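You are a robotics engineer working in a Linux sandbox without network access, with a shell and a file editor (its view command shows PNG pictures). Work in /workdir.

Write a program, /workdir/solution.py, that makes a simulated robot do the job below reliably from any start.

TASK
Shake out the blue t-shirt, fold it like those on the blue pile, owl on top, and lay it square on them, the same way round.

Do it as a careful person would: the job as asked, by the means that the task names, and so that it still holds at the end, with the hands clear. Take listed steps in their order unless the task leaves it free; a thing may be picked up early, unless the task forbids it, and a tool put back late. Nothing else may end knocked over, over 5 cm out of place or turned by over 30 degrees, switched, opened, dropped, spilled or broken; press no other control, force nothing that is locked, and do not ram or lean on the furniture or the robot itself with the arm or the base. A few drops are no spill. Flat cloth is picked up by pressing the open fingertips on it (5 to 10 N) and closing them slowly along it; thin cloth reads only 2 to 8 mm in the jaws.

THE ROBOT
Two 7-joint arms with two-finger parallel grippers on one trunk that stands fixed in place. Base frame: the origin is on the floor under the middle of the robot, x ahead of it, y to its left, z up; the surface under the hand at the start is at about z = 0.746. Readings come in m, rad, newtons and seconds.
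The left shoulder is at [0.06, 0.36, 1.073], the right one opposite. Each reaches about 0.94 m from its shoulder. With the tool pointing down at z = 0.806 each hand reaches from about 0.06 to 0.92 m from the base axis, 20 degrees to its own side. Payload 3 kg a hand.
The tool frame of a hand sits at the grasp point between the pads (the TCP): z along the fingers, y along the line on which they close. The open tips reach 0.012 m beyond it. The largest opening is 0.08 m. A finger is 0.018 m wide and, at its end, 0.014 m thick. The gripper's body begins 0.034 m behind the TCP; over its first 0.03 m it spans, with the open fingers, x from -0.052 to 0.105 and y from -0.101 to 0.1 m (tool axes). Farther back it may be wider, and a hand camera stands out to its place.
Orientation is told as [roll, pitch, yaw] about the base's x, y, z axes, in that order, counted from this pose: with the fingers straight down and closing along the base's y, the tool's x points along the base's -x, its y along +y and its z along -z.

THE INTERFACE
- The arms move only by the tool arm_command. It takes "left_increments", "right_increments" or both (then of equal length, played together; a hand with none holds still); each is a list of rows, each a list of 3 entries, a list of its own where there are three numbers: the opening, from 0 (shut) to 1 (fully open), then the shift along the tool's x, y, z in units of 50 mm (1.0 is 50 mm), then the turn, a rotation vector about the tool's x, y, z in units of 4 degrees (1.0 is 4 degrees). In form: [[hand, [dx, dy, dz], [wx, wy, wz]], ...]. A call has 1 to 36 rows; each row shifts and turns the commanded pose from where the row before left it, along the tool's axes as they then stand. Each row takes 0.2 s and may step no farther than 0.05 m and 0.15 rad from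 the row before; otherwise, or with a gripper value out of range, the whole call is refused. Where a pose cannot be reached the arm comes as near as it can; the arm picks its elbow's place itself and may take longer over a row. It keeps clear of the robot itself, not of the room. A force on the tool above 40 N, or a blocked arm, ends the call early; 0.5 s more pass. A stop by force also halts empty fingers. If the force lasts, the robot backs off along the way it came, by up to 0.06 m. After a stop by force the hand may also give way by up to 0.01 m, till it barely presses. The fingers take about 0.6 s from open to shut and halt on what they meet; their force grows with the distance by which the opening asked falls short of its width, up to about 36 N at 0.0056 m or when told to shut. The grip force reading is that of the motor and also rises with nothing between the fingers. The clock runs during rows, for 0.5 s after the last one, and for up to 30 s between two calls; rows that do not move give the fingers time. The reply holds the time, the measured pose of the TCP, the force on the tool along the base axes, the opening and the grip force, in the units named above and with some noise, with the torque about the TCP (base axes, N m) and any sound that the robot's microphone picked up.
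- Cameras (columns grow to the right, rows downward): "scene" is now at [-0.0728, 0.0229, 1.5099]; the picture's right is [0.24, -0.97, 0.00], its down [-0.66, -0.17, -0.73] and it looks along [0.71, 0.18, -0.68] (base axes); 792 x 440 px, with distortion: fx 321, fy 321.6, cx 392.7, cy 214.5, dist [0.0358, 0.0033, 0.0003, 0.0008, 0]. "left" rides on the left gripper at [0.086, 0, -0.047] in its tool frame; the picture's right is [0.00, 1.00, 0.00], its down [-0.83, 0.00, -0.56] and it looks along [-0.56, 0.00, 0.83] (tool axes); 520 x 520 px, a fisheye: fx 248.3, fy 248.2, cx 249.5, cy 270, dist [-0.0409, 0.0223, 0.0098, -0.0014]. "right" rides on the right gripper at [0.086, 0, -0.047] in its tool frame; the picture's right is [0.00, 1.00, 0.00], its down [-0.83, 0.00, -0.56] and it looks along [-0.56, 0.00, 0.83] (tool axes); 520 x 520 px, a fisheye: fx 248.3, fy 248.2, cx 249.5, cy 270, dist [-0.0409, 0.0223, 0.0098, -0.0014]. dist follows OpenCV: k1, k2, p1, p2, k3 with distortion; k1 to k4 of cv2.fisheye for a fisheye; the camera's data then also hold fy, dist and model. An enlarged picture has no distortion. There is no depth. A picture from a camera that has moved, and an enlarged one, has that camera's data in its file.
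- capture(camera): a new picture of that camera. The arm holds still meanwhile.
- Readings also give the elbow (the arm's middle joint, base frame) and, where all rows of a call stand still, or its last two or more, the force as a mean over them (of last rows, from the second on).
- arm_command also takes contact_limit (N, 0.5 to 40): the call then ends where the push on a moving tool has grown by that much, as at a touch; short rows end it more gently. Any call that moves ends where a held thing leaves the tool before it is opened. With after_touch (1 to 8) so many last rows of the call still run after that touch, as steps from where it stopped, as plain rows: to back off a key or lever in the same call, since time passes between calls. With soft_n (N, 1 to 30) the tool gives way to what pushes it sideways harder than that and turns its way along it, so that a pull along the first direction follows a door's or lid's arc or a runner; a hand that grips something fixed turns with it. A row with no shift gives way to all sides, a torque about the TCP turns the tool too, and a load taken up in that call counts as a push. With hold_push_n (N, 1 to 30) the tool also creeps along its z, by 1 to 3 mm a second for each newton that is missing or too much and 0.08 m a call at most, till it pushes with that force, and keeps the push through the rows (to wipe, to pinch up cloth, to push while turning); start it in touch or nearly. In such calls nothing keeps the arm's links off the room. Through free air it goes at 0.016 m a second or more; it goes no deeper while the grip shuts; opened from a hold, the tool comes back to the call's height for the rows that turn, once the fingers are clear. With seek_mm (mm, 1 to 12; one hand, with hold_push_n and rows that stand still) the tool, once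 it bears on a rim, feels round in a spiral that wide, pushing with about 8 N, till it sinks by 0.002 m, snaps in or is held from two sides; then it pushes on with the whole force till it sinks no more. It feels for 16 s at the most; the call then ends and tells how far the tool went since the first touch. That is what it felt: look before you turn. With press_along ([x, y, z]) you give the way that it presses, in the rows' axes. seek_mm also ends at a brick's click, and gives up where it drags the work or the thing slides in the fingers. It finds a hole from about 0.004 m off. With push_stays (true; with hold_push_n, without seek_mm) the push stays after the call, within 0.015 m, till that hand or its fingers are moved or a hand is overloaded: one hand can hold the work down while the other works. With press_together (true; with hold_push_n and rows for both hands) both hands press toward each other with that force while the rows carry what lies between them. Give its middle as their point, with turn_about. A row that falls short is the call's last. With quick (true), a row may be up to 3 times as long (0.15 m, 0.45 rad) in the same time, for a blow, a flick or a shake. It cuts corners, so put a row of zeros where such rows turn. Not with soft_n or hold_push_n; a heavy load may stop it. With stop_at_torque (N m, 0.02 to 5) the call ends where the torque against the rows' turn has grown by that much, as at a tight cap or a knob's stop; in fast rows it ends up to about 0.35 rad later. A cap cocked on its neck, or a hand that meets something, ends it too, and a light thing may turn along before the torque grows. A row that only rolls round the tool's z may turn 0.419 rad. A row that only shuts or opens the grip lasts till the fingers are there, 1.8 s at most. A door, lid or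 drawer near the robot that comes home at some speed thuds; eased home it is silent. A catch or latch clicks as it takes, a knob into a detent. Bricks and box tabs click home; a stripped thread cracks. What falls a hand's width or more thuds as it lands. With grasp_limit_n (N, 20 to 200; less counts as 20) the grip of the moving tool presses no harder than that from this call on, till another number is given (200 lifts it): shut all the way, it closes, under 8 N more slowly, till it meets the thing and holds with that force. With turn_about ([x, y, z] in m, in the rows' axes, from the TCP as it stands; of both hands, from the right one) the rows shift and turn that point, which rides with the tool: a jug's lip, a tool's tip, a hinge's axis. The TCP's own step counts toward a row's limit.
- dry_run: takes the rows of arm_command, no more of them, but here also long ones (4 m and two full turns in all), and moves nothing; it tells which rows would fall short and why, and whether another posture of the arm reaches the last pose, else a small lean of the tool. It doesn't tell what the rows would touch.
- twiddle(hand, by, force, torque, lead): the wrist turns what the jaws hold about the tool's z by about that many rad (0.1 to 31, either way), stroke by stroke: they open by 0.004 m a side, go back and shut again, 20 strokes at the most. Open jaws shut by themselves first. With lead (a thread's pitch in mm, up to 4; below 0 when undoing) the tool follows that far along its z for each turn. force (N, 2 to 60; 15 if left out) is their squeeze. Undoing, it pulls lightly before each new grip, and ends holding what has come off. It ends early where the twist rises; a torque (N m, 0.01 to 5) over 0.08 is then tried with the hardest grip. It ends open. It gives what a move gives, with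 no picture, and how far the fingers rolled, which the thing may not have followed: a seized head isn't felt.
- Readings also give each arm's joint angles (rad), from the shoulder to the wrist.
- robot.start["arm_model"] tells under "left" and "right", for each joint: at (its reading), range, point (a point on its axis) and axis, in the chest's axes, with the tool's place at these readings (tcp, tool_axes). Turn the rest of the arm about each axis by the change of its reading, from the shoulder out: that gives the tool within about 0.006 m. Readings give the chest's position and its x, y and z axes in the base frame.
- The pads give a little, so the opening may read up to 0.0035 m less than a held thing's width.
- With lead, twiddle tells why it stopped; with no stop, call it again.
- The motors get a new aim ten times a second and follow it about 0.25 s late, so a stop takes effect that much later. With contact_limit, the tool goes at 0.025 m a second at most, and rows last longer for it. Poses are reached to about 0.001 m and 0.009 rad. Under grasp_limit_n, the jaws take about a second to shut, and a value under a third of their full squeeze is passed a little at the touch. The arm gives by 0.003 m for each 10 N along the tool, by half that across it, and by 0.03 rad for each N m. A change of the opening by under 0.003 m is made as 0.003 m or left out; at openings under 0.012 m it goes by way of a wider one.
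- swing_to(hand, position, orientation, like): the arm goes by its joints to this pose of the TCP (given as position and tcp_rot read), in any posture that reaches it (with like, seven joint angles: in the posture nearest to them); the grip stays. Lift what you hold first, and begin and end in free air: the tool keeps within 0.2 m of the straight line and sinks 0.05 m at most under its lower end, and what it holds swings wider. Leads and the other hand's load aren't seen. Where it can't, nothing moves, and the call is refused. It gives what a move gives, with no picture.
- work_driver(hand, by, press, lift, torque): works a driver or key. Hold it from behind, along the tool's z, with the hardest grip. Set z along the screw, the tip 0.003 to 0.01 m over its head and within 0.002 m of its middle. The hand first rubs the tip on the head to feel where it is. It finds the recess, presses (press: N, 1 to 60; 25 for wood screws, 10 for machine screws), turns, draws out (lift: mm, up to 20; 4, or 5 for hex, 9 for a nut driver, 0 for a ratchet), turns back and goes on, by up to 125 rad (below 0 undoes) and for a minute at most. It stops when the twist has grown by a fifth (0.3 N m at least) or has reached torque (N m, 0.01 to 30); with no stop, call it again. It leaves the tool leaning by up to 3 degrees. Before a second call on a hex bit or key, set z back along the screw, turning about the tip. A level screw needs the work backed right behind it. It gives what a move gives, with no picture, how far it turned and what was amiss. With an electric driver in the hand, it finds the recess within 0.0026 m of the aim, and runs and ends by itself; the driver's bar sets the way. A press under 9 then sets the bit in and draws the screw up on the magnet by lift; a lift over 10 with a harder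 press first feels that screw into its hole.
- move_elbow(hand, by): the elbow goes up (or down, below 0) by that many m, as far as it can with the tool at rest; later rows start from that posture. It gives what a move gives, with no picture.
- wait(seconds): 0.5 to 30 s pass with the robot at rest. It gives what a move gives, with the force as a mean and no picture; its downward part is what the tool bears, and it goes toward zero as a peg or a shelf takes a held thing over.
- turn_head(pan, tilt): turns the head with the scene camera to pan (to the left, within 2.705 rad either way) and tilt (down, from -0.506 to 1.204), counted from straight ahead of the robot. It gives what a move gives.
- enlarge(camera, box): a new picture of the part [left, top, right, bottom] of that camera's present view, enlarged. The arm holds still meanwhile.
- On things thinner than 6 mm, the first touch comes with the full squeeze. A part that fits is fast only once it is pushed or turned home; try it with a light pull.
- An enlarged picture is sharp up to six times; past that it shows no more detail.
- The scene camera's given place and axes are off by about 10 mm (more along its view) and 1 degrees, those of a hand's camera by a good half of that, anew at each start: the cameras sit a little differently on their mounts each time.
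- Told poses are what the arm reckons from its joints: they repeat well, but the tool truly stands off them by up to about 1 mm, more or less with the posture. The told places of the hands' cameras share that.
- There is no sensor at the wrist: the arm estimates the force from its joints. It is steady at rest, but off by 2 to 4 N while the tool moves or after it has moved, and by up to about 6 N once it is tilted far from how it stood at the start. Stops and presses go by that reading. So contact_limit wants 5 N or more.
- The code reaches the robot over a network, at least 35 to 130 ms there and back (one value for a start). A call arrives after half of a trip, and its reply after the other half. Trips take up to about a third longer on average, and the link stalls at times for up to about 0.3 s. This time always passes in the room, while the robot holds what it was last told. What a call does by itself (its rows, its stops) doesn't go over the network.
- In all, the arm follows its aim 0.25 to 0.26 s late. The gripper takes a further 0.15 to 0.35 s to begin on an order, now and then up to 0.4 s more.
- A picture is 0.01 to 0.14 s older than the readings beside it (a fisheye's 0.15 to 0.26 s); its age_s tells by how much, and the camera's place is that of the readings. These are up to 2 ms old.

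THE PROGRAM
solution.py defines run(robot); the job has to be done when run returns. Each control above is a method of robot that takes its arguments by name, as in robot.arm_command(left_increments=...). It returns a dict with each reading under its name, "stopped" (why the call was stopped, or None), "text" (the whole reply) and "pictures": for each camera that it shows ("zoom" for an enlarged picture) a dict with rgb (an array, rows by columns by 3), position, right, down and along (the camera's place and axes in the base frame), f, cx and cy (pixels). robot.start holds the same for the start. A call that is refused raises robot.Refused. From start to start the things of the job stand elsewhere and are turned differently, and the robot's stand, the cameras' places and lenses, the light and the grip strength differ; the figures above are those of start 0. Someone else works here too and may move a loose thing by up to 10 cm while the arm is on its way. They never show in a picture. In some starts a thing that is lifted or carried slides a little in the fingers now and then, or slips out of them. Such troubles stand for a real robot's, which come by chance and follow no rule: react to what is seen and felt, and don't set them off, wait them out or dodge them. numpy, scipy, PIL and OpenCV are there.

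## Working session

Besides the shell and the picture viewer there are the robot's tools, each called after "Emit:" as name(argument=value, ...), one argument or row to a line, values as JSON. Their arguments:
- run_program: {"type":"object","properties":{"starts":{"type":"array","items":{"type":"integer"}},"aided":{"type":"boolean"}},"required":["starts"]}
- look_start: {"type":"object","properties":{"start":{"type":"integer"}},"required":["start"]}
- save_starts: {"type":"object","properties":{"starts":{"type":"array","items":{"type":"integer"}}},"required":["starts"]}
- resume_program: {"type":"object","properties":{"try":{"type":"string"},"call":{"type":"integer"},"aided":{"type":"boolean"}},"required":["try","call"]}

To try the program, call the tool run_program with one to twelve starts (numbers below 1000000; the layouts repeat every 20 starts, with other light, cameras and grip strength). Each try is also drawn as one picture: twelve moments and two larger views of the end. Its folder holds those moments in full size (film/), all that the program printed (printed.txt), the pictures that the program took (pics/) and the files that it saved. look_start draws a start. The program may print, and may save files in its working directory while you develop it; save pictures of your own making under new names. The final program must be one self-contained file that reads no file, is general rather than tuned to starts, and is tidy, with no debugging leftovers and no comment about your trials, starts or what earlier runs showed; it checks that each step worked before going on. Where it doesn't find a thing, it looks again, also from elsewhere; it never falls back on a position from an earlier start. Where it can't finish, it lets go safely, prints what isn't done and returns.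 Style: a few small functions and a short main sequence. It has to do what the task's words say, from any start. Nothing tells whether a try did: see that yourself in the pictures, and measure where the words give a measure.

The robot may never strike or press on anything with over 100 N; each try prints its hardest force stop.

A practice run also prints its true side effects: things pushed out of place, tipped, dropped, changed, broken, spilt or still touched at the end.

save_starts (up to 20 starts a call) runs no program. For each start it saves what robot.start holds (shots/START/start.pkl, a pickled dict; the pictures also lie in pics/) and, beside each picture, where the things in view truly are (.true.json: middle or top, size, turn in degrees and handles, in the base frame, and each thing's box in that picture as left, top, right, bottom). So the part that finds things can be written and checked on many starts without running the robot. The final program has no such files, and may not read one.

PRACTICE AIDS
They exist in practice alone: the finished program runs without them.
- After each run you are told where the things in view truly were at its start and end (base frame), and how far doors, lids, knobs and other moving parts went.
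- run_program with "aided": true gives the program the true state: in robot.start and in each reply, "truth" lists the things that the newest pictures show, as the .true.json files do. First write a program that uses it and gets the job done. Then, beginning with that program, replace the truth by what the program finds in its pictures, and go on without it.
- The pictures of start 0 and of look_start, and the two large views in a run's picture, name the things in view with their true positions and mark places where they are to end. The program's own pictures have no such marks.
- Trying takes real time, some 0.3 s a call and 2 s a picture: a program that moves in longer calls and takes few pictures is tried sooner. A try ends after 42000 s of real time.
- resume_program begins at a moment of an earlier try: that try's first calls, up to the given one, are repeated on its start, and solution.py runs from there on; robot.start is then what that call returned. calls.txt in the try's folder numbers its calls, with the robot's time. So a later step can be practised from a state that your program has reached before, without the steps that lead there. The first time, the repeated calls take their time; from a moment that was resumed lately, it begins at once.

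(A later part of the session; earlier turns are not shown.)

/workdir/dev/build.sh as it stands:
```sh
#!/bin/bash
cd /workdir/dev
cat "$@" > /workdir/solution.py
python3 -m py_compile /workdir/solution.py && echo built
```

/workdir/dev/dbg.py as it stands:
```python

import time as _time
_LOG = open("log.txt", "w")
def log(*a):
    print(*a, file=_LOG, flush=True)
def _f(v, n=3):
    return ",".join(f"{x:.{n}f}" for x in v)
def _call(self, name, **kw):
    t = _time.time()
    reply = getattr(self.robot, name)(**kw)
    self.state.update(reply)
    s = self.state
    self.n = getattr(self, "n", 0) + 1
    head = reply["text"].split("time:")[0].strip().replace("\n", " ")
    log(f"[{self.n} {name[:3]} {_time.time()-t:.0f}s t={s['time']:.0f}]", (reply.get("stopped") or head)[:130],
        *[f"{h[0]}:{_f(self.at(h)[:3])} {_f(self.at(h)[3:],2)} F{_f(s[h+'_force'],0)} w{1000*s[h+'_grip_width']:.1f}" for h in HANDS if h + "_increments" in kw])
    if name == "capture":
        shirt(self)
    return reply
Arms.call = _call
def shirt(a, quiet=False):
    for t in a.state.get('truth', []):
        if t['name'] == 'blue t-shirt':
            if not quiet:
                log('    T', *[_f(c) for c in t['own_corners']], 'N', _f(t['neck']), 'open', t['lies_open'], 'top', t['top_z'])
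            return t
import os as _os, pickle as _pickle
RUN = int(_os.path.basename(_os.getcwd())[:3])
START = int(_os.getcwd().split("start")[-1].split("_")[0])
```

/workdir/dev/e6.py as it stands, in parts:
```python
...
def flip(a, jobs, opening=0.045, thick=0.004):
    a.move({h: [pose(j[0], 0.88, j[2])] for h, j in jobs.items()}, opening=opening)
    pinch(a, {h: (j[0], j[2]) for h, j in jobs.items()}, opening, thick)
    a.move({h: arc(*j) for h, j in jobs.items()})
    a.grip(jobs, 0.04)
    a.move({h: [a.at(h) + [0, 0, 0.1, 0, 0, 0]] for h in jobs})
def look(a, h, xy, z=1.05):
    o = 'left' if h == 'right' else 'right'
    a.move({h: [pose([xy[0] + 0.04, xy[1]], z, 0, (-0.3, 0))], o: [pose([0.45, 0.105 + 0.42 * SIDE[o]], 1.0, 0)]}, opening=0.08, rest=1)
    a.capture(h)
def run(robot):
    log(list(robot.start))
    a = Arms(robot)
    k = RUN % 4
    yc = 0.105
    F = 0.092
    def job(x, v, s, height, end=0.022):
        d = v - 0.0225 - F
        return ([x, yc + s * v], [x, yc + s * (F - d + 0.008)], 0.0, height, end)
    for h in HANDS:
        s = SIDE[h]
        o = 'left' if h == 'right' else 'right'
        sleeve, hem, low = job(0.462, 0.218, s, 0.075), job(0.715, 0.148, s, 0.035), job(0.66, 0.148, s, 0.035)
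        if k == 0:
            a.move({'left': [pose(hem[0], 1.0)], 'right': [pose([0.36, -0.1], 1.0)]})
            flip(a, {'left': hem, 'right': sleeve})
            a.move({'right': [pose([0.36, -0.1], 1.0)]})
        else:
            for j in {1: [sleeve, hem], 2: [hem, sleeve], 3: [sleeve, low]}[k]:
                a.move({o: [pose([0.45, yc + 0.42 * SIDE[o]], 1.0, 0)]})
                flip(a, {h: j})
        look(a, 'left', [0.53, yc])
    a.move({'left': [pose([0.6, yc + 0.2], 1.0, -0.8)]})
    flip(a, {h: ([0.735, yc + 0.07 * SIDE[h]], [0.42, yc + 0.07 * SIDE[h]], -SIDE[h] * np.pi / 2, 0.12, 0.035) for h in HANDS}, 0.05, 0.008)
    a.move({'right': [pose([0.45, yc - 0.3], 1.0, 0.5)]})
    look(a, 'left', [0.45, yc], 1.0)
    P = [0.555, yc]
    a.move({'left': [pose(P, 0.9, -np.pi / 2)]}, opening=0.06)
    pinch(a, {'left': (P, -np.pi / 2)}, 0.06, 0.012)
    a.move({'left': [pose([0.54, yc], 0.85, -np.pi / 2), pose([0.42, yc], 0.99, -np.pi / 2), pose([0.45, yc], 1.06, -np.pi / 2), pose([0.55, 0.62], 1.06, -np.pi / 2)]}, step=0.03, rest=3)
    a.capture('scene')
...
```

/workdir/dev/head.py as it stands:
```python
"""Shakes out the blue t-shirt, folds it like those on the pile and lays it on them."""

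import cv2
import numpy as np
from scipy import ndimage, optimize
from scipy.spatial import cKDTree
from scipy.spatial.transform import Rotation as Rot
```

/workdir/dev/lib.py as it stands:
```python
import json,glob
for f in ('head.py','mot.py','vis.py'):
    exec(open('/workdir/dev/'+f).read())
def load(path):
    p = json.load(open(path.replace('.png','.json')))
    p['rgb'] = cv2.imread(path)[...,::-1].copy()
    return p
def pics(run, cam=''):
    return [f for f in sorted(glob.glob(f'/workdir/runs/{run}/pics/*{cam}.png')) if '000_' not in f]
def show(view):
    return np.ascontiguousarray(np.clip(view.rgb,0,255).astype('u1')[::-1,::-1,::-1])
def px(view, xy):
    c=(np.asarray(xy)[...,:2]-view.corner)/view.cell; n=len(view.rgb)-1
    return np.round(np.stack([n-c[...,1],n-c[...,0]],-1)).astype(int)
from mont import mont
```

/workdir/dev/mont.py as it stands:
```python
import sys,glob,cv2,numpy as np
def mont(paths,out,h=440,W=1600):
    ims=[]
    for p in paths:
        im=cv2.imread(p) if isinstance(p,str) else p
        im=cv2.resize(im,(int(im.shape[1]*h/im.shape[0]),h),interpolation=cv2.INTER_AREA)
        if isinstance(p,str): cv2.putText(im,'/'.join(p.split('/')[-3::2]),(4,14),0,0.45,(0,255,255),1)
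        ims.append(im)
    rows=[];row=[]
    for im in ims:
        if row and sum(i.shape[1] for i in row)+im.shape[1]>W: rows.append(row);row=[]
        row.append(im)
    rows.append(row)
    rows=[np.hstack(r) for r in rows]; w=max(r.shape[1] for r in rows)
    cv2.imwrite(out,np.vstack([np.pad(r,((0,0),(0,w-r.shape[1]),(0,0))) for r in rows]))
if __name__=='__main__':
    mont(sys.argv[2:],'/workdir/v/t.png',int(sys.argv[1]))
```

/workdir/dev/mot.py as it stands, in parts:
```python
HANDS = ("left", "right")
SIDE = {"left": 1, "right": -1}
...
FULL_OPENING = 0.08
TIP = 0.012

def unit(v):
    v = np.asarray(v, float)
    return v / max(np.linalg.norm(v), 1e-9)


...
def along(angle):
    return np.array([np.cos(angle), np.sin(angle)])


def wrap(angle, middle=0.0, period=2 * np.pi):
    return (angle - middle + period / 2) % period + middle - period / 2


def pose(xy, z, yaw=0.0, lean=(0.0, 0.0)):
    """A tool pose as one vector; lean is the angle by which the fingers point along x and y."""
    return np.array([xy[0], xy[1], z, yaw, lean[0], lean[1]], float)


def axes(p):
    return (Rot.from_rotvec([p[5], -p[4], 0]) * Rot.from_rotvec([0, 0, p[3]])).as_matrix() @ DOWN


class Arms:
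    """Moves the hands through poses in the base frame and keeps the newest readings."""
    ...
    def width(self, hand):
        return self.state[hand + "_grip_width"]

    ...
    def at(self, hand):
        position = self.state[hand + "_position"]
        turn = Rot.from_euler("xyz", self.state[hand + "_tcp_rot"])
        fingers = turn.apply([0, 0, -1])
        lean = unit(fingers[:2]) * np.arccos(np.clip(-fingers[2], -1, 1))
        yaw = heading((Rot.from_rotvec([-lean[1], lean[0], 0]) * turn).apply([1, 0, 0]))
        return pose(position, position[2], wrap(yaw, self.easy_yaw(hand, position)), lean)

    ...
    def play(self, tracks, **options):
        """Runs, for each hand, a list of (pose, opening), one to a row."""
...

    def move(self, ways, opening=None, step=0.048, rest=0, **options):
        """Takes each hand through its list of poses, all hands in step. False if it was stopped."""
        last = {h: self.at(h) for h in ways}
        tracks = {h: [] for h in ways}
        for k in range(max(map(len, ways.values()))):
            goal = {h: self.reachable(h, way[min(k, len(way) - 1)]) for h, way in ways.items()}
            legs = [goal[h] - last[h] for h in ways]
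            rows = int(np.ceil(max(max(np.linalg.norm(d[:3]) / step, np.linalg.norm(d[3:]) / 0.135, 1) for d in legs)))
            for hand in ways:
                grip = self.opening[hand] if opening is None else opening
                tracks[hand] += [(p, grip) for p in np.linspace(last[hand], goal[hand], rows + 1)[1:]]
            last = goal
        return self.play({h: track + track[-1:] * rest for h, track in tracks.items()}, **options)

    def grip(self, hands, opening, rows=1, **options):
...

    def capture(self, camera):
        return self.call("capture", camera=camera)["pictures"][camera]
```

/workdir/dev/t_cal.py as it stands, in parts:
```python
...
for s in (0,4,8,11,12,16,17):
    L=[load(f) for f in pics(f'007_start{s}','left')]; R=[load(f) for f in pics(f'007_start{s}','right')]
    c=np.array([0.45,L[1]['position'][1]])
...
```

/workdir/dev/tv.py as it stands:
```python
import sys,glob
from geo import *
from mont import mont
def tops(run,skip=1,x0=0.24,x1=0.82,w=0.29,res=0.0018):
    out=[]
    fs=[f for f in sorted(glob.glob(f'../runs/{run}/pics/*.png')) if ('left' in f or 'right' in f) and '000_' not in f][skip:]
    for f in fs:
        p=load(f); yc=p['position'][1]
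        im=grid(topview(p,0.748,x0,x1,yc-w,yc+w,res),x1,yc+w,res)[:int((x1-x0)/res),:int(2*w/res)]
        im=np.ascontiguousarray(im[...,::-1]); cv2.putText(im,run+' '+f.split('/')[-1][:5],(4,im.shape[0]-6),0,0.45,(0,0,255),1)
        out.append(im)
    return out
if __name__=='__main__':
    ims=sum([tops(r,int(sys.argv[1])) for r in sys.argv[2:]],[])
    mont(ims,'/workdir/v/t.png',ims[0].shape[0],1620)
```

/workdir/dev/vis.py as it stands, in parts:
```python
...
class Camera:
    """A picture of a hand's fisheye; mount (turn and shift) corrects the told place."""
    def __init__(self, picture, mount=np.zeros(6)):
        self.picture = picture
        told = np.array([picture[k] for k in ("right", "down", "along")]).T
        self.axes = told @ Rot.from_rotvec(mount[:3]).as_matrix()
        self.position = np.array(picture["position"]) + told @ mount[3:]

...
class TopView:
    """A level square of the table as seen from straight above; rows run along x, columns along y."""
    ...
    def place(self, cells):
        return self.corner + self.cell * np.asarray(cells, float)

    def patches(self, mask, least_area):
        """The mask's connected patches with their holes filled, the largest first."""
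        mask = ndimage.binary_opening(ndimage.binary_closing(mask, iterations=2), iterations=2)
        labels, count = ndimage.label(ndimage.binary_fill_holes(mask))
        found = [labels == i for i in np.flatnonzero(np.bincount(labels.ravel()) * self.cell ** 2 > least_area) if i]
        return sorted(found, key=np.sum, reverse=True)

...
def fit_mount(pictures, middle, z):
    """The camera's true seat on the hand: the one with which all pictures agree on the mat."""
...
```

View /workdir/v/t.png

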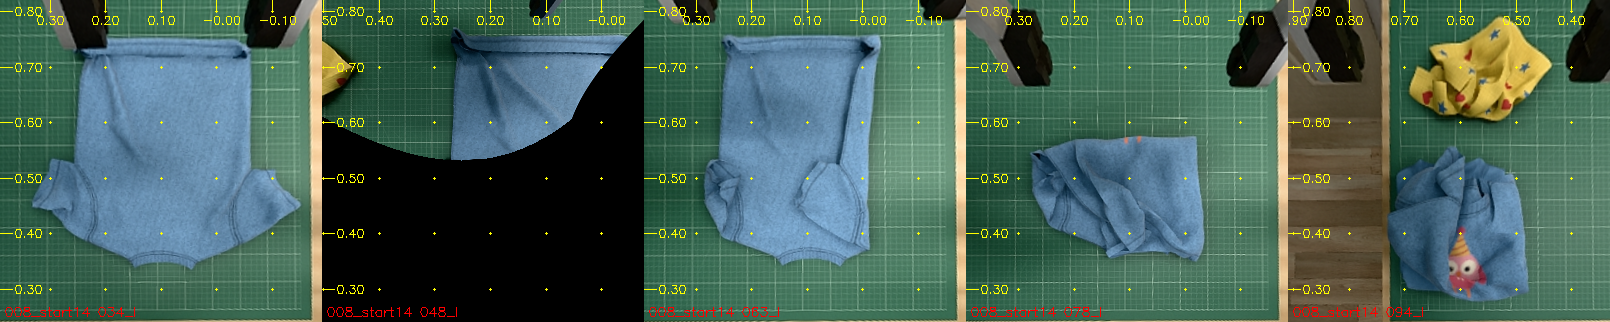

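```bash
cd /workdir/dev; python3 - <<'E'
s=open('e6.py').read()
common=s[:s.index('def run(robot)')]
open('x6.py','w').write(common)
open('e7.py','w').write('''
def run(robot):
    a = Arms(robot)
    k = RUN % 3
    yc = 0.105
    F = 0.088
    def job(x, v, s, height, end=0.022):
        d = v - 0.0225 - F
        return ([x, yc + s * v], [x, yc + s * (F - d + 0.004)], 0.0, height, end)
    for h in HANDS:
        s = SIDE[h]
        o = 'left' if h == 'right' else 'right'
        sleeve, low = job(0.462, 0.215, s, 0.075), job(0.685, 0.145, s, 0.035)
        a.move({o: [pose([0.45, yc + 0.42 * SIDE[o]], 1.0, 0)]})
        for j in [[sleeve, low], [sleeve, low], [low, sleeve]][k]:
            flip(a, {h: j})
    look(a, 'left', [0.53, yc])
    a.move({'left': [pose([0.6, yc + 0.2], 1.0, -0.8)]})
    x0, x1 = (0.735, 0.42) if k == 1 else (0.365, 0.715)
    flip(a, {h: ([x0, yc + 0.068 * SIDE[h]], [x1, yc + 0.068 * SIDE[h]], -SIDE[h] * np.pi / 2, 0.125, 0.035) for h in HANDS}, 0.045, 0.008)
    a.move({'right': [pose([0.45, yc - 0.3], 1.0, 0.5)]})
    look(a, 'left', [0.45 if k == 1 else 0.66, yc], 1.0)
''')
E
./build.sh head.py mot.py vis.py dbg.py x6.py e7.py
```

```text
built
```

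Emit:
resume_program(
  try="006_start14",
  call=24,
)

```text
start 14: the program ran to its end; ended at 149 s after 46 calls; force stops 1, the hardest at 40 N; side effects: none; picture: runs/009_start14/film.png
truly, at the start (base frame, m): blue t-shirt middle [0.669, 0.001, 0.774], its own corners (two of the hem, then the upper outer ends) [[0.592, 0.022, 0.743], [0.664, 0.007, 0.743], [0.684, -0.108, 0.743], [0.642, 0.092, 0.743]], the middle of its top edge [0.741, -0.047, 0.747], 21% lying open; purple album page middle [0.524, -0.305, 0.756], turned -90.0 degrees; blue album page middle [0.612, -0.305, 0.756], turned -90.0 degrees; spacer strip middle [0.662, -0.4, 0.755], turned -90.0 degrees; yellow album page middle [0.7, -0.305, 0.756], turned -90.0 degrees; spacer strip middle [0.662, -0.45, 0.755], turned -90.0 degrees; album back cover middle [0.552, -0.5, 0.767], turned -90.0 degrees; spacer strip middle [0.662, -0.5, 0.755], turned -90.0 degrees
truly, at the end (base frame, m): blue t-shirt middle [0.614, 0.094, 0.757], its own corners (two of the hem, then the upper outer ends) [[0.699, 0.268, 0.767], [0.749, 0.018, 0.759], [0.627, 0.115, 0.755], [0.594, 0.067, 0.752]], the middle of its top edge [0.648, 0.06, 0.768], 33% lying open; purple album page middle [0.524, -0.305, 0.756], turned -90.0 degrees; blue album page middle [0.612, -0.305, 0.756], turned -90.0 degrees; album back cover middle [0.552, -0.5, 0.767], turned -90.0 degrees; spacer strip middle [0.662, -0.4, 0.755], turned -90.0 degrees; yellow album page middle [0.7, -0.305, 0.756], turned -90.0 degrees; spacer strip middle [0.662, -0.45, 0.755], turned -90.0 degrees; spacer strip middle [0.662, -0.5, 0.755], turned -90.0 degrees
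```

Emit:
resume_program(
  try="006_start14",
  call=24,
)

```text
start 14: the program ran to its end; ended at 148 s after 45 calls; force stops 0; side effects: none; picture: runs/010_start14/film.png
truly, at the start (base frame, m): blue t-shirt middle [0.669, 0.001, 0.774], its own corners (two of the hem, then the upper outer ends) [[0.592, 0.022, 0.743], [0.664, 0.007, 0.743], [0.684, -0.108, 0.743], [0.642, 0.092, 0.743]], the middle of its top edge [0.741, -0.047, 0.747], 21% lying open; purple album page middle [0.524, -0.305, 0.756], turned -90.0 degrees; blue album page middle [0.612, -0.305, 0.756], turned -90.0 degrees; spacer strip middle [0.662, -0.4, 0.755], turned -90.0 degrees; yellow album page middle [0.7, -0.305, 0.756], turned -90.0 degrees; spacer strip middle [0.662, -0.45, 0.755], turned -90.0 degrees; album back cover middle [0.552, -0.5, 0.767], turned -90.0 degrees; spacer strip middle [0.662, -0.5, 0.755], turned -90.0 degrees
truly, at the end (base frame, m): blue t-shirt middle [0.482, 0.099, 0.755], its own corners (two of the hem, then the upper outer ends) [[0.383, 0.235, 0.744], [0.389, 0.0, 0.765], [0.478, 0.129, 0.754], [0.504, 0.068, 0.756]], the middle of its top edge [0.367, 0.086, 0.744], 33% lying open; purple album page middle [0.524, -0.305, 0.756], turned -90.0 degrees; blue album page middle [0.612, -0.305, 0.756], turned -90.0 degrees; album back cover middle [0.552, -0.5, 0.767], turned -90.0 degrees; spacer strip middle [0.662, -0.4, 0.755], turned -90.0 degrees; yellow album page middle [0.7, -0.305, 0.756], turned -90.0 degrees; spacer strip middle [0.662, -0.45, 0.755], turned -90.0 degrees; spacer strip middle [0.662, -0.5, 0.755], turned -90.0 degrees
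```

Emit:
resume_program(
  try="006_start14",
  call=24,
)

```text
start 14: the program ran to its end; ended at 144 s after 45 calls; force stops 0; side effects: none; picture: runs/011_start14/film.png
truly, at the start (base frame, m): blue t-shirt middle [0.669, 0.001, 0.774], its own corners (two of the hem, then the upper outer ends) [[0.592, 0.022, 0.743], [0.664, 0.007, 0.743], [0.684, -0.108, 0.743], [0.642, 0.092, 0.743]], the middle of its top edge [0.741, -0.047, 0.747], 21% lying open; purple album page middle [0.524, -0.305, 0.756], turned -90.0 degrees; blue album page middle [0.612, -0.305, 0.756], turned -90.0 degrees; spacer strip middle [0.662, -0.4, 0.755], turned -90.0 degrees; yellow album page middle [0.7, -0.305, 0.756], turned -90.0 degrees; spacer strip middle [0.662, -0.45, 0.755], turned -90.0 degrees; album back cover middle [0.552, -0.5, 0.767], turned -90.0 degrees; spacer strip middle [0.662, -0.5, 0.755], turned -90.0 degrees
truly, at the end (base frame, m): blue t-shirt middle [0.556, 0.111, 0.747], its own corners (two of the hem, then the upper outer ends) [[0.744, 0.236, 0.791], [0.757, 0.05, 0.752], [0.477, -0.106, 0.753], [0.465, 0.333, 0.748]], the middle of its top edge [0.354, 0.111, 0.744], 83% lying open; purple album page middle [0.524, -0.305, 0.756], turned -90.0 degrees; blue album page middle [0.612, -0.305, 0.756], turned -90.0 degrees; album back cover middle [0.552, -0.5, 0.767], turned -90.0 degrees; spacer strip middle [0.662, -0.4, 0.755], turned -90.0 degrees; yellow album page middle [0.7, -0.305, 0.756], turned -90.0 degrees; spacer strip middle [0.662, -0.45, 0.755], turned -90.0 degrees; spacer strip middle [0.662, -0.5, 0.755], turned -90.0 degrees
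```

```bash
cd /workdir/dev; ls -la --time-style=full-iso ../runs/0{09,10,11}*/log.txt; python3 tv.py 1 009_start14 010_start14 011_start14
```

```text
-rw-r--r-- 1 agent agent 3765 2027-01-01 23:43:52.407422418 +0000 ../runs/009_start14/log.txt
-rw-r--r-- 1 agent agent 3550 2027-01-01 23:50:09.191438310 +0000 ../runs/010_start14/log.txt
-rw-r--r-- 1 agent agent 3566 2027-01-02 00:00:18.403464006 +0000 ../runs/011_start14/log.txt
```

View /workdir/v/t.png

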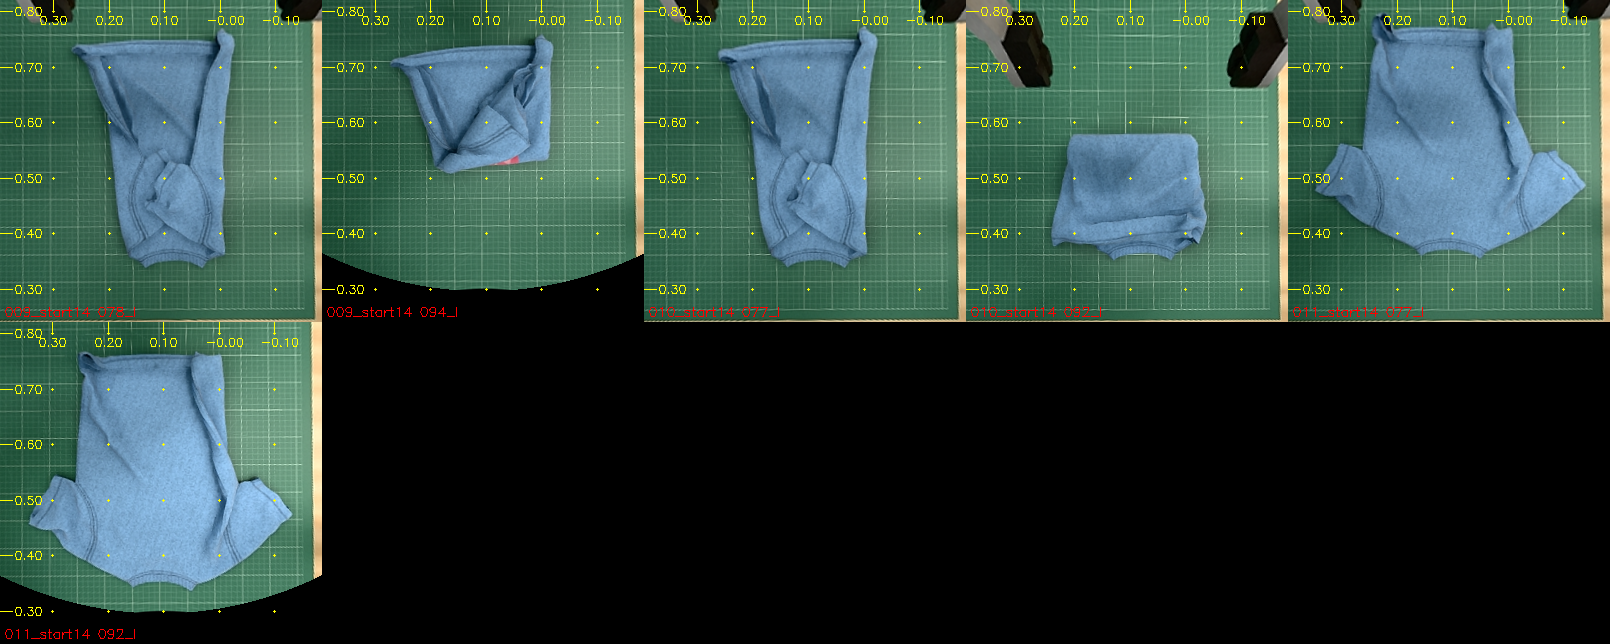

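```bash
cd /workdir/runs; grep -v " w4[0-9]\.[0-9]$" 009_start14/log.txt | cut -c1-190; grep -E "force|Force|stop" 009_start14/log.txt | cut -c1-300; echo; grep -E "w[0-9]\.[0-9]" 011_start14/log.txt | cut -c1-160
```

```text
[5 arm 12s t=71]  l:0.463,0.319,0.758 0.00,0.01,-0.01 F0,0,5 w3.6
[6 arm 20s t=73]  l:0.461,0.093,0.772 0.00,-0.00,0.35 F-0,-0,-0 w3.6
[12 arm 14s t=82]  l:0.686,0.248,0.758 -0.00,0.01,-0.00 F-1,-2,5 w0.0
[13 arm 8s t=84]  l:0.685,0.164,0.773 0.00,0.00,0.35 F0,1,-0 w0.0
[21 arm 17s t=98]  r:0.462,-0.109,0.756 0.00,-0.00,0.00 F-2,1,4 w3.6
[22 arm 23s t=100]  r:0.461,0.117,0.774 -0.00,0.00,-0.35 F-4,-2,-0 w3.2
[29 arm 17s t=110] stopped in row 1 (right hand): the force on the tool passed its limit at 40 N (the readings are from after the stop); the commande r:0.685,-0.040,0.754 -0.01,0.00,0.00 F-2
[30 arm 7s t=112]  r:0.684,0.048,0.777 0.00,0.03,-0.33 F-2,-2,0 w0.0
[33 arm 2s t=118]  l:0.569,0.106,1.051 -0.00,-0.30,-0.00 F-0,-0,0 w79.9 r:0.449,-0.314,1.000 -0.00,0.00,-0.00 F-4,0,1 w79.9
[34 cap 1s t=118] taken
[35 arm 2s t=120]  l:0.599,0.304,1.000 -0.80,-0.00,0.00 F0,0,1 w79.9
[40 arm 45s t=133]  l:0.365,0.172,0.759 -1.57,0.00,-0.01 F2,-0,6 w0.0 r:0.367,0.037,0.758 1.56,0.00,0.00 F-1,1,6 w6.8
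[41 arm 90s t=140]  l:0.658,0.172,0.867 -1.58,-0.27,0.00 F-1,1,2 w0.0 r:0.663,0.038,0.863 1.57,-0.26,-0.00 F-3,-0,-0 w2.9
[45 arm 2s t=149]  l:0.700,0.106,1.001 0.00,-0.30,-0.00 F0,-0,1 w79.9 r:0.450,-0.315,1.000 0.00,0.00,0.00 F-3,1,0 w79.9
[46 cap 1s t=149] taken
[29 arm 17s t=110] stopped in row 1 (right hand): the force on the tool passed its limit at 40 N (the readings are from after the stop); the commande r:0.685,-0.040,0.754 -0.01,0.00,0.00 F-2,-1,2 w0.0

[5 arm 9s t=71]  l:0.687,0.250,0.757 -0.00,0.01,-0.00 F-0,-1,6 w2.2
[6 arm 15s t=73]  l:0.684,0.163,0.771 -0.00,-0.01,0.36 F-0,-0,0 w2.2
[13 arm 9s t=83]  l:0.463,0.320,0.756 -0.00,0.00,0.00 F-0,-1,8 w0.0
[14 arm 7s t=86]  l:0.462,0.095,0.773 0.00,-0.01,0.35 F1,-1,-0 w0.0
[21 arm 29s t=98]  r:0.686,-0.040,0.757 0.01,-0.00,0.00 F-1,1,4 w2.5
[22 arm 54s t=100]  r:0.685,0.047,0.774 -0.00,0.04,-0.33 F-2,-2,0 w2.2
[28 arm 20s t=110]  r:0.462,-0.111,0.757 0.00,0.00,-0.00 F-3,1,4 w0.0
[29 arm 16s t=112]  r:0.461,0.117,0.775 -0.00,-0.00,-0.34 F-2,-1,1 w0.0
[39 arm 39s t=130]  l:0.366,0.173,0.757 -1.58,0.00,0.00 F1,-0,6 w0.0 r:0.365,0.039,0.756 1.57,0.01,0.01 F-2,2,6 w0.0
[40 arm 59s t=135]  l:0.714,0.175,0.785 -1.57,-0.35,-0.00 F-0,-1,0 w0.0 r:0.714,0.036,0.784 1.57,-0.17,0.11 F-3,-0,-1 w0.0
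```

```bash
cd /workdir/dev; python3 - <<'E'
import glob,cv2,numpy as np
from mont import mont
from tv import tops
ims=[]
for s in (14,12,7,10,15):
    f=[f for f in sorted(glob.glob(f'../runs/006_start{s}/pics/*scene.png')) if '000_' not in f][0]
    im=cv2.imread(f)[40:440,200:600]
    ims.append(im)
for s in (14,12,7,10,15):
    ims.append(tops(f'006_start{s}',1)[0])
mont(ims,'/workdir/v/t.png',320,1620)
E
```

```text
(no output)
```

View /workdir/v/t.png

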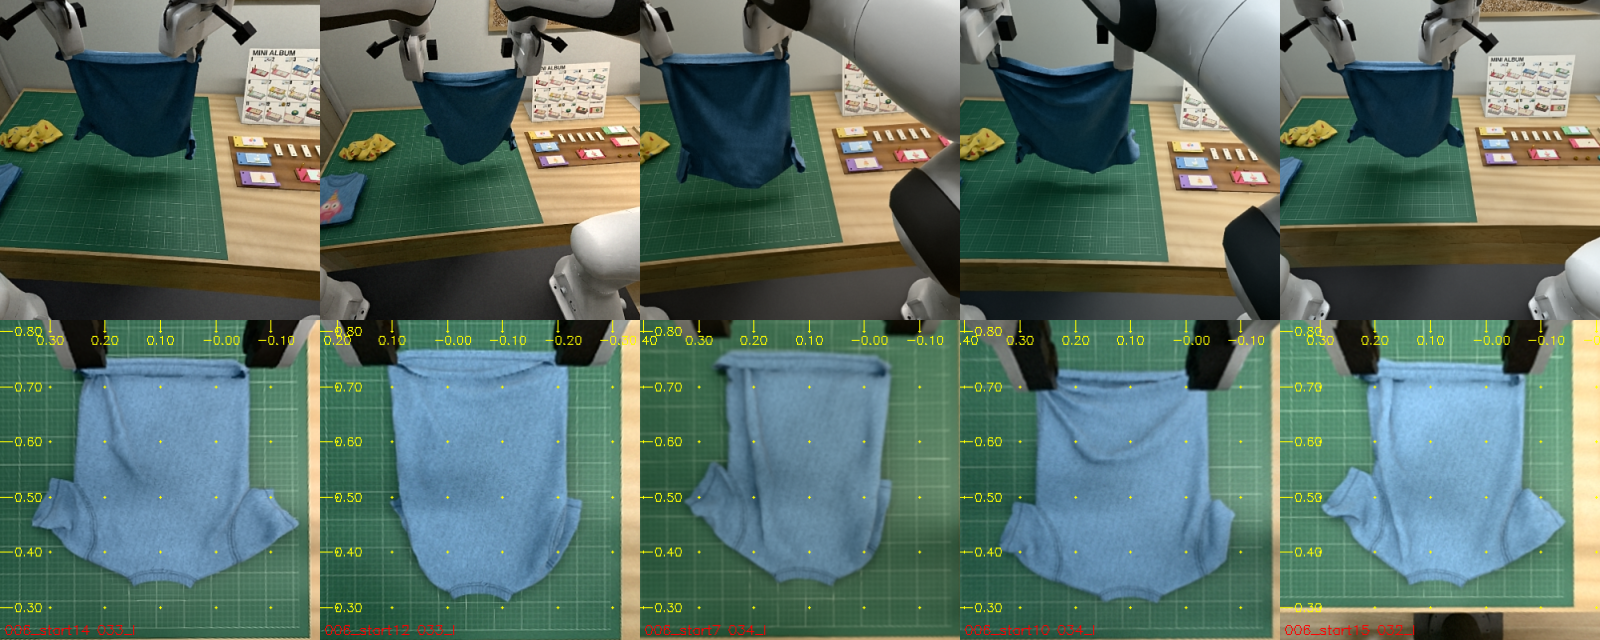

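```bash
cd /workdir/dev
cat > t1.py <<'E'
from lib import *
ims=[]
for f in ('011_start14/pics/092_left.png','006_start15/pics/032_left.png','010_start14/pics/077_left.png'):
    p=load('../runs/'+f)
    v=TopView(Camera(p),[0.55,0.1],0.28,0.745,0.0007)
    m=v.patches(v.blue,0.02)[0]
    c=max(cv2.findContours(m.astype('u1'),cv2.RETR_EXTERNAL,cv2.CHAIN_APPROX_NONE)[0],key=len)
    a=v.place(cv2.approxPolyDP(c,5,True)[:,0,::-1])
    print(f,np.round(a,3).tolist())
    im=show(v); cv2.polylines(im,[px(v,a)],True,(0,0,255)); ims.append(im)
mont(ims,'../v/t.png',530,1620)
E
python3 t1.py; ls ../runs/007_start0/pics/*.png
```

```text
011_start14/pics/092_left.png [[0.474, -0.132], [0.486, -0.126], [0.538, -0.074], [0.531, -0.039], [0.537, -0.033], [0.586, -0.016], [0.719, -0.009], [0.763, -0.002], [0.761, 0.017], [0.768, 0.041], [0.762, 0.046], [0.764, 0.146], [0.758, 0.216], [0.768, 0.241], [0.764, 0.255], [0.738, 0.253], [0.721, 0.244], [0.539, 0.26], [0.534, 0.265], [0.544, 0.293], [0.54, 0.301], [0.474, 0.341], [0.454, 0.342], [0.444, 0.305], [0.408, 0.276], [0.362, 0.192], [0.355, 0.079], [0.369, -0.013], [0.401, -0.059]]
006_start15/pics/032_left.png [[0.451, -0.142], [0.458, -0.144], [0.491, -0.114], [0.515, -0.079], [0.518, -0.067], [0.67, -0.072], [0.73, -0.068], [0.729, -0.04], [0.74, -0.032], [0.745, 0.154], [0.752, 0.195], [0.73, 0.201], [0.726, 0.234], [0.709, 0.212], [0.663, 0.214], [0.572, 0.2], [0.546, 0.205], [0.541, 0.21], [0.554, 0.245], [0.48, 0.297], [0.467, 0.284], [0.462, 0.261], [0.414, 0.227], [0.355, 0.146], [0.342, 0.138], [0.35, 0.08], [0.337, 0.043], [0.348, 0.033], [0.372, -0.027], [0.414, -0.104]]
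010_start14/pics/077_left.png [[0.36, -0.002], [0.369, -0.006], [0.564, -0.004], [0.756, -0.023], [0.774, -0.0], [0.768, 0.008], [0.752, 0.012], [0.748, 0.166], [0.732, 0.259], [0.717, 0.262], [0.701, 0.243], [0.66, 0.232], [0.606, 0.205], [0.432, 0.189], [0.36, 0.166], [0.34, 0.138], [0.349, 0.115], [0.352, 0.073], [0.339, 0.036], [0.353, 0.022]]
../runs/007_start0/pics/000_left.png
../runs/007_start0/pics/000_right.png
../runs/007_start0/pics/000_scene.png
../runs/007_start0/pics/002_left.png
../runs/007_start0/pics/004_left.png
../runs/007_start0/pics/007_left.png
../runs/007_start0/pics/009_left.png
../runs/007_start0/pics/012_left.png
../runs/007_start0/pics/014_left.png
../runs/007_start0/pics/017_left.png
../runs/007_start0/pics/021_right.png
../runs/007_start0/pics/023_right.png
../runs/007_start0/pics/025_right.png
../runs/007_start0/pics/028_right.png
../runs/007_start0/pics/033_right.png
```

View /workdir/v/t.png

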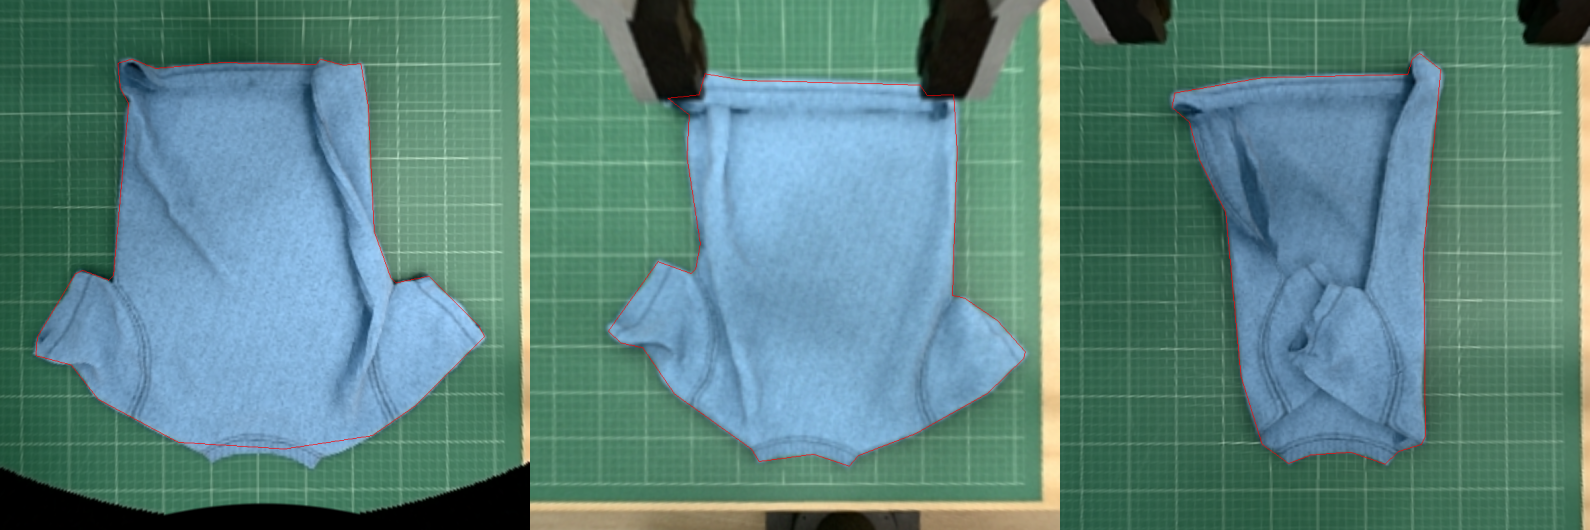

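```bash
cd /workdir/dev; cat e5.py
```

```text
def eye(xy, z, yaw, tilt):
    """pose whose camera is over xy"""
    return pose(xy, z, yaw, -tilt * along(yaw))
def run(robot):
    import os, sys
    log(os.getcwd(), sys.argv, [k for k in os.environ])
    a = Arms(robot)
    t = shirt(a)
    yr = t['centre'][1] - 0.15
    a.move({'left': [eye([0.56, 0.33], 1.25, 0, 0.3)], 'right': [pose([0.45, -0.5], 1.1)]}, opening=0.08, rest=1)
    a.capture('left')
    c = np.array([0.45, yr + 0.25])
    for h in HANDS:
        s = SIDE[h]
        for p in (eye(c + [0.06, 0], 1.05, 0, 0.3), eye(c + [0.03, 0], 0.87, 0, 0.1), eye(c + 0.03 * along(-s * 1.1), 0.95, -s * 1.1, 0.4), eye(c + 0.03 * along(-s * 2.4), 0.95, -s * 2.4, 0.2)):
            a.move({h: [p]}, rest=1)
            a.capture(h)
        if h == 'left':
            a.move({h: [eye([0.47, yr + 0.77], 1.05, 0, 0.3)]}, rest=1)
            a.capture(h)
            a.move({h: [eye(np.array(t['centre'][:2]) + [0.02, 0], 1.08, 0, 0.3)]}, rest=1)
            a.capture(h)
            a.move({h: [eye([0.45, yr + 0.77], 1.1, 0, 0.0)]}, rest=1)
    a.move({'right': [pose(c, 0.79, 0)]}, opening=0.04)
    a.move({'right': [pose(c, 0.768, 0)]})
    a.grip(['right'], 0.04, 8, hold_push_n=5)
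    a.capture('right')
```

```bash
cd /workdir/dev; python3 - <<'E'
s=open('mot.py').read()
s=s.replace('''    def move(self, ways, opening=None, step=0.048, rest=0, **options):
        """Takes each hand through its list of poses, all hands in step. False if it was stopped."""''','''    def move(self, ways, opening=None, step=0.048, rest=0, gently=False, **options):
        """Takes each hand through its list of poses, all hands in step. False if it didn't get there."""''')
s=s.replace('''            for hand in ways:
                grip = self.opening[hand] if opening is None else opening
                tracks[hand] += [(p, grip) for p in np.linspace(last[hand], goal[hand], rows + 1)[1:]]
            last = goal
        return self.play({h: track + track[-1:] * rest for h, track in tracks.items()}, **options)
''','''            shares = np.linspace(0, 1, rows + 1)
            if gently:
                shares = (1 - np.cos(np.linspace(0, np.pi, max(int(1.6 * rows) + 2, 9)))) / 2
            for hand, leg in zip(ways, legs):
                grip = self.opening[hand] if opening is None else opening
                tracks[hand] += [(last[hand] + share * leg, grip) for share in shares[1:]]
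            last = goal
        done = self.play({h: track + track[-1:] * rest for h, track in tracks.items()}, **options)
        return done and all(np.linalg.norm((self.at(h) - last[h])[:3]) < 0.015 for h in ways)
''')
s=s.replace('''    def capture(self, camera):''','''    def holds(self, hand):
        return self.opening[hand] == 0 and self.width(hand) > 0.001

    def capture(self, camera):''')
open('mot.py','w').write(s)
E
cat > see.py <<'E'


# ---------------------------------------------------------------- the table

class Trouble(Exception):
    """A step didn't work."""


class Frame:
    """Axes on the table: u ahead along the heading, v to the left of it."""

    def __init__(self, origin, angle):
        self.origin, self.angle = np.asarray(origin, float), angle
        self.axes = np.array([along(angle), along(angle + np.pi / 2)])

    def __call__(self, u, v):
        return self.origin + np.array([u, v]) @ self.axes

    def local(self, xy):
        return (np.asarray(xy)[..., :2] - self.origin) @ self.axes.T


class Cloth:
    """A blue patch in a top view."""

    def __init__(self, view, patch):
        self.view, self.patch = view, patch
        contours, _ = cv2.findContours(patch.astype("u1"), cv2.RETR_EXTERNAL, cv2.CHAIN_APPROX_NONE)
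        self.outline = view.place(max(contours, key=len)[:, 0, ::-1])
        self.inside = view.xy[patch]
        self.middle, self.area = self.inside.mean(0), patch.sum() * view.cell ** 2
        self.owl = view.xy[patch & ndimage.binary_opening(view.pink)]
        self.shows_owl = len(self.owl) * view.cell ** 2 > 0.0008
        self.whole = not (patch & ~ndimage.binary_erosion(view.seen, iterations=3)).any()

    def rectangle(self, angle):
        """The tightest rectangle, as a frame at its middle that heads about along angle, and its size."""
        turn = cv2.minAreaRect(self.outline.astype("f4"))[2]
        frame = Frame(self.middle, wrap(np.radians(turn), angle, np.pi / 2))
        low, high = frame.local(self.outline).min(0), frame.local(self.outline).max(0)
        return Frame(frame(*(low + high) / 2), frame.angle), high - low

    def squareness(self):
        return self.area / np.prod(self.rectangle(0)[1])


def eye(xy, z, yaw=0.0, tilt=0.3):
    """A pose from which the hand's camera looks down on xy."""
    return pose(xy, z, yaw, -tilt * along(yaw))


class Table:
    """What the hands' cameras and fingers have found out about the work place."""

    def __init__(self, arms):
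        self.arms, self.mounts = arms, {h: np.zeros(6) for h in HANDS}
        self.z = 0.746
        self.find_mat()
        self.feel_mat()
        for hand in HANDS:
            self.calibrate(hand)

    def clear(self, hand):
        """Takes a hand up and out of the way, to its own side."""
        p = self.arms.at(hand)
        aside = [0.42, self.right + (0.72 if hand == "left" else -0.25)]
        aside[1] = SIDE[hand] * max(SIDE[hand] * aside[1], 0.35)
        if np.linalg.norm(p[:2] - aside) > 0.05:
            lifted = np.r_[p[:2], max(p[2], self.z + 0.16), p[3:]]
            self.arms.move({hand: [lifted, pose(aside, self.z + 0.3)]})

    def picture(self, hand, p):
        now = self.arms.at(hand)
        self.arms.move({hand: [np.r_[now[:2], max(now[2], self.z + 0.12), now[3:]], p]}, FULL_OPENING, rest=1)
        return self.arms.capture(hand)

    def view(self, hand, p, middle, half, z, cell=0.0015):
        return TopView(Camera(self.picture(hand, p), self.mounts[hand]), middle, half, z, cell)

    def overview(self, y):
        return self.view("left", eye([0.56, y], self.z + 0.5), [0.6, y], 0.7, self.z, 0.003)

    def find_mat(self):
        """Finds the front and right edges of the mat."""
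        self.arms.move({"right": [pose([0.45, -0.5], self.z + 0.35)]})
        for y in (0.33, 0.1, 0.55):
            view = self.overview(y)
            mats = view.patches(view.mat, 0.2)
            if mats:
                front, right = np.percentile(view.xy[mats[0]], 0.5, axis=0)
                beside = view.xy[view.seen & (abs(view.xy[..., 0] - front - 0.15) < 0.05)]
                if beside[:, 1].min() < right - 0.03:
                    self.front, self.right = front, right
                    self.bare = np.array([front + 0.18, right + 0.25])
                    self.patches = self.cloths(view)
                    return
        raise Trouble("the mat wasn't found")

    def feel_mat(self):
        """Measures the mat's height with the fingertips."""
        spot = self.bare + [0, 0.08]
        self.arms.move({"left": [pose(spot, self.z + 0.1), pose(spot, self.z + 0.028)]}, 0.04)
        if not self.press(["left"]):
            raise Trouble("the mat wasn't felt")
        self.z = self.arms.at("left")[2] - TIP

    def press(self, hands, force=6):
        """Sinks the open fingers until they bear on what is under them."""
        before = {h: self.arms.state[h + "_force"][2] for h in hands}
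        for _ in range(5):
            self.arms.grip(hands, self.arms.opening[hands[0]], 5, hold_push_n=force)
            if all(self.arms.state[h + "_force"][2] - min(before[h], 0) > 0.6 * force for h in hands):
                return True
        return False

    def calibrate(self, hand):
        self.clear(other(hand))
        pictures = [self.picture(hand, eye(self.bare + ahead * along(SIDE[hand] * yaw), self.z + height, SIDE[hand] * yaw, tilt))
                    for ahead, height, yaw, tilt in
                    ((0.06, 0.31, 0, 0.3), (0.03, 0.13, 0, 0.1), (0.03, 0.21, -1.1, 0.4), (0.03, 0.21, -2.4, 0.2))]
        self.mounts[hand] = fit_mount(pictures, self.bare, self.z)

    def cloths(self, view):
        on_mat = (view.xy[..., 0] > self.front - 0.012) & (view.xy[..., 1] > self.right - 0.055)
        return [Cloth(view, patch) for patch in view.patches((view.blue | view.pink) & on_mat, 0.008)]

    def shirt(self, near, height=0.4):
        """Looks at the shirt from above, again and from elsewhere until all of it is in view."""
        for attempt in range(4):
            hand = "left" if near[1] > -0.02 else "right"
            self.clear(other(hand))
            view = self.view(hand, eye(near + [0.06, 0], self.z + height), near, 0.36, self.z + 0.005)
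            found = [c for c in self.cloths(view) if np.linalg.norm(c.middle - self.pile.origin) > 0.14]
            if found:
                cloth = min(found, key=lambda c: np.linalg.norm(c.middle - near))
                if cloth.whole and np.linalg.norm(cloth.middle - near) < 0.09:
                    return cloth
                near = cloth.middle
            else:
                near = self.bare + [0.1, 0.12 * (attempt - 1)]
            height += 0.04
        raise Trouble("the shirt wasn't found")
E
python3 - <<'E'
s=open('/workdir/dev/mot.py').read()
s=s.replace('''def unit(v):''','''def other(hand):
    return HANDS[hand == "left"]


def unit(v):''',1)
open('/workdir/dev/mot.py','w').write(s)
s=open('/workdir/dev/lib.py').read()
s=s.replace("('head.py','mot.py','vis.py')","('head.py','mot.py','vis.py','see.py','unf.py')")
open('/workdir/dev/lib.py','w').write(s)
E
cat > unf.py <<'E'


# ---------------------------------------------------------------- shaking out

WIDTH, LENGTH, SPAN = 0.31, 0.415, 0.41


def tips(cloth):
    """The two points of the outline that lie farthest apart."""
    hull = cv2.convexHull(cloth.outline.astype("f4"))[:, 0].astype(float)
    gaps = np.linalg.norm(hull[:, None] - hull, axis=-1)
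    return hull[list(np.unravel_index(gaps.argmax(), gaps.shape))]


def hem(cloth, angle):
    """A frame at the middle of the hem, heading out of it about along angle; None if no end lies square."""
    best, found = 0.9, None
    for turn in np.arange(-np.pi, np.pi, 0.02):
        frame = Frame(cloth.middle, angle + turn)
        u, v = frame.local(cloth.inside[::3]).T
        band = u > u.max() - 0.12
        low, high = v[band].min(), v[band].max()
        fill = 3 * band.sum() * cloth.view.cell ** 2 / (0.12 * (high - low)) - 0.02 * abs(turn)
        if fill > best and abs(high - low - WIDTH) < 0.035:
            best, found = fill, Frame(frame(u.max(), (low + high) / 2), frame.angle)
    return found


def corner(cloth, direction):
    """The point of the outline that lies farthest out that way."""
    return cloth.outline[np.argmax(cloth.outline @ direction)]
E
cat > t2.py <<'E'
from lib import *
class T: pass
ims=[]
for s in (0,4,8,11,12,16,17):
    fs=pics(f'007_start{s}','left')
    t=T(); v=TopView(Camera(load(fs[0])),[0.6,0.33],0.7,0.746,0.003)
    m=v.patches(v.mat,0.2)[0]
    t.front,t.right=np.percentile(v.xy[m],0.5,axis=0)
    beside = v.xy[v.seen & (abs(v.xy[..., 0] - t.front - 0.15) < 0.05)]
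    cl=Table.cloths(t,v)
    print(s,round(t.front,3),round(t.right,3),round(beside[:,1].min(),2),[(np.round(c.middle,3).tolist(),round(c.area,3),round(c.squareness(),2),c.shows_owl,c.whole) for c in cl])
    c=[c for c in cl if c.squareness()<0.85]
    v=TopView(Camera(load(fs[-1])),c[0].middle,0.2,0.747); c=Table.cloths(t,v)[0]
    im=show(v); cv2.polylines(im,[px(v,c.outline)],True,(0,0,255))
    for p in px(v,tips(c)): cv2.circle(im,p,4,(0,255,255))
    ims.append(im)
for s in (14,12,7,10,15,3):
    t.front,t.right=0.2,-0.35
    p=load(pics(f'006_start{s}','left')[0]); v=TopView(Camera(p),[0.55,p['position'][1]],0.26,0.747,0.002); c=Table.cloths(t,v)[0]
    f=hem(c,np.pi)
    im=show(v); cv2.polylines(im,[px(v,c.outline)],True,(0,0,255))
    if f:
        for k in (1,-1): cv2.circle(im,px(v,corner(c,along(f.angle+k*0.78))),4,(0,255,255))
    ims.append(im)
mont(ims,'../v/t.png',230,1620)
E
python3 t2.py
```

```text
0 0.248 0.095 -0.37 [([0.407, 0.882], np.float64(0.044), np.float64(0.91), True, True), ([0.688, 0.239], np.float64(0.03), np.float64(0.76), False, True)]
4 0.263 -0.001 -0.37 [([0.424, 0.782], np.float64(0.043), np.float64(0.9), True, True), ([0.692, 0.16], np.float64(0.03), np.float64(0.76), False, True)]
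8 0.248 -0.103 -0.37 [([0.41, 0.678], np.float64(0.041), np.float64(0.92), True, True), ([0.664, 0.051], np.float64(0.029), np.float64(0.76), False, True)]
11 0.242 -0.007 -0.37 [([0.411, 0.793], np.float64(0.045), np.float64(0.89), True, True), ([0.721, 0.126], np.float64(0.031), np.float64(0.76), False, True)]
12 0.245 -0.313 -0.37 [([0.408, 0.482], np.float64(0.043), np.float64(0.94), True, True), ([0.717, -0.187], np.float64(0.034), np.float64(0.76), True, True)]
16 0.248 -0.01 -0.37 [([0.412, 0.791], np.float64(0.045), np.float64(0.9), True, True), ([0.744, 0.16], np.float64(0.034), np.float64(0.75), False, True)]
17 0.311 0.008 -0.37 [([0.474, 0.799], np.float64(0.044), np.float64(0.91), True, True), ([0.773, 0.154], np.float64(0.033), np.float64(0.76), False, False)]Traceback (most recent call last):
  File "/workdir/dev/t2.py", line 19, in <module>
    p=load(pics(f'006_start{s}','left')[0]); v=TopView(Camera(p),[0.55,p['position'][1]],0.26,0.747,0.002); c=Table.cloths(t,v)[0]
           ~~~~~~~~~~~~~~~~~~~~~~~~~~~~^^^
IndexError: list index out of range
```

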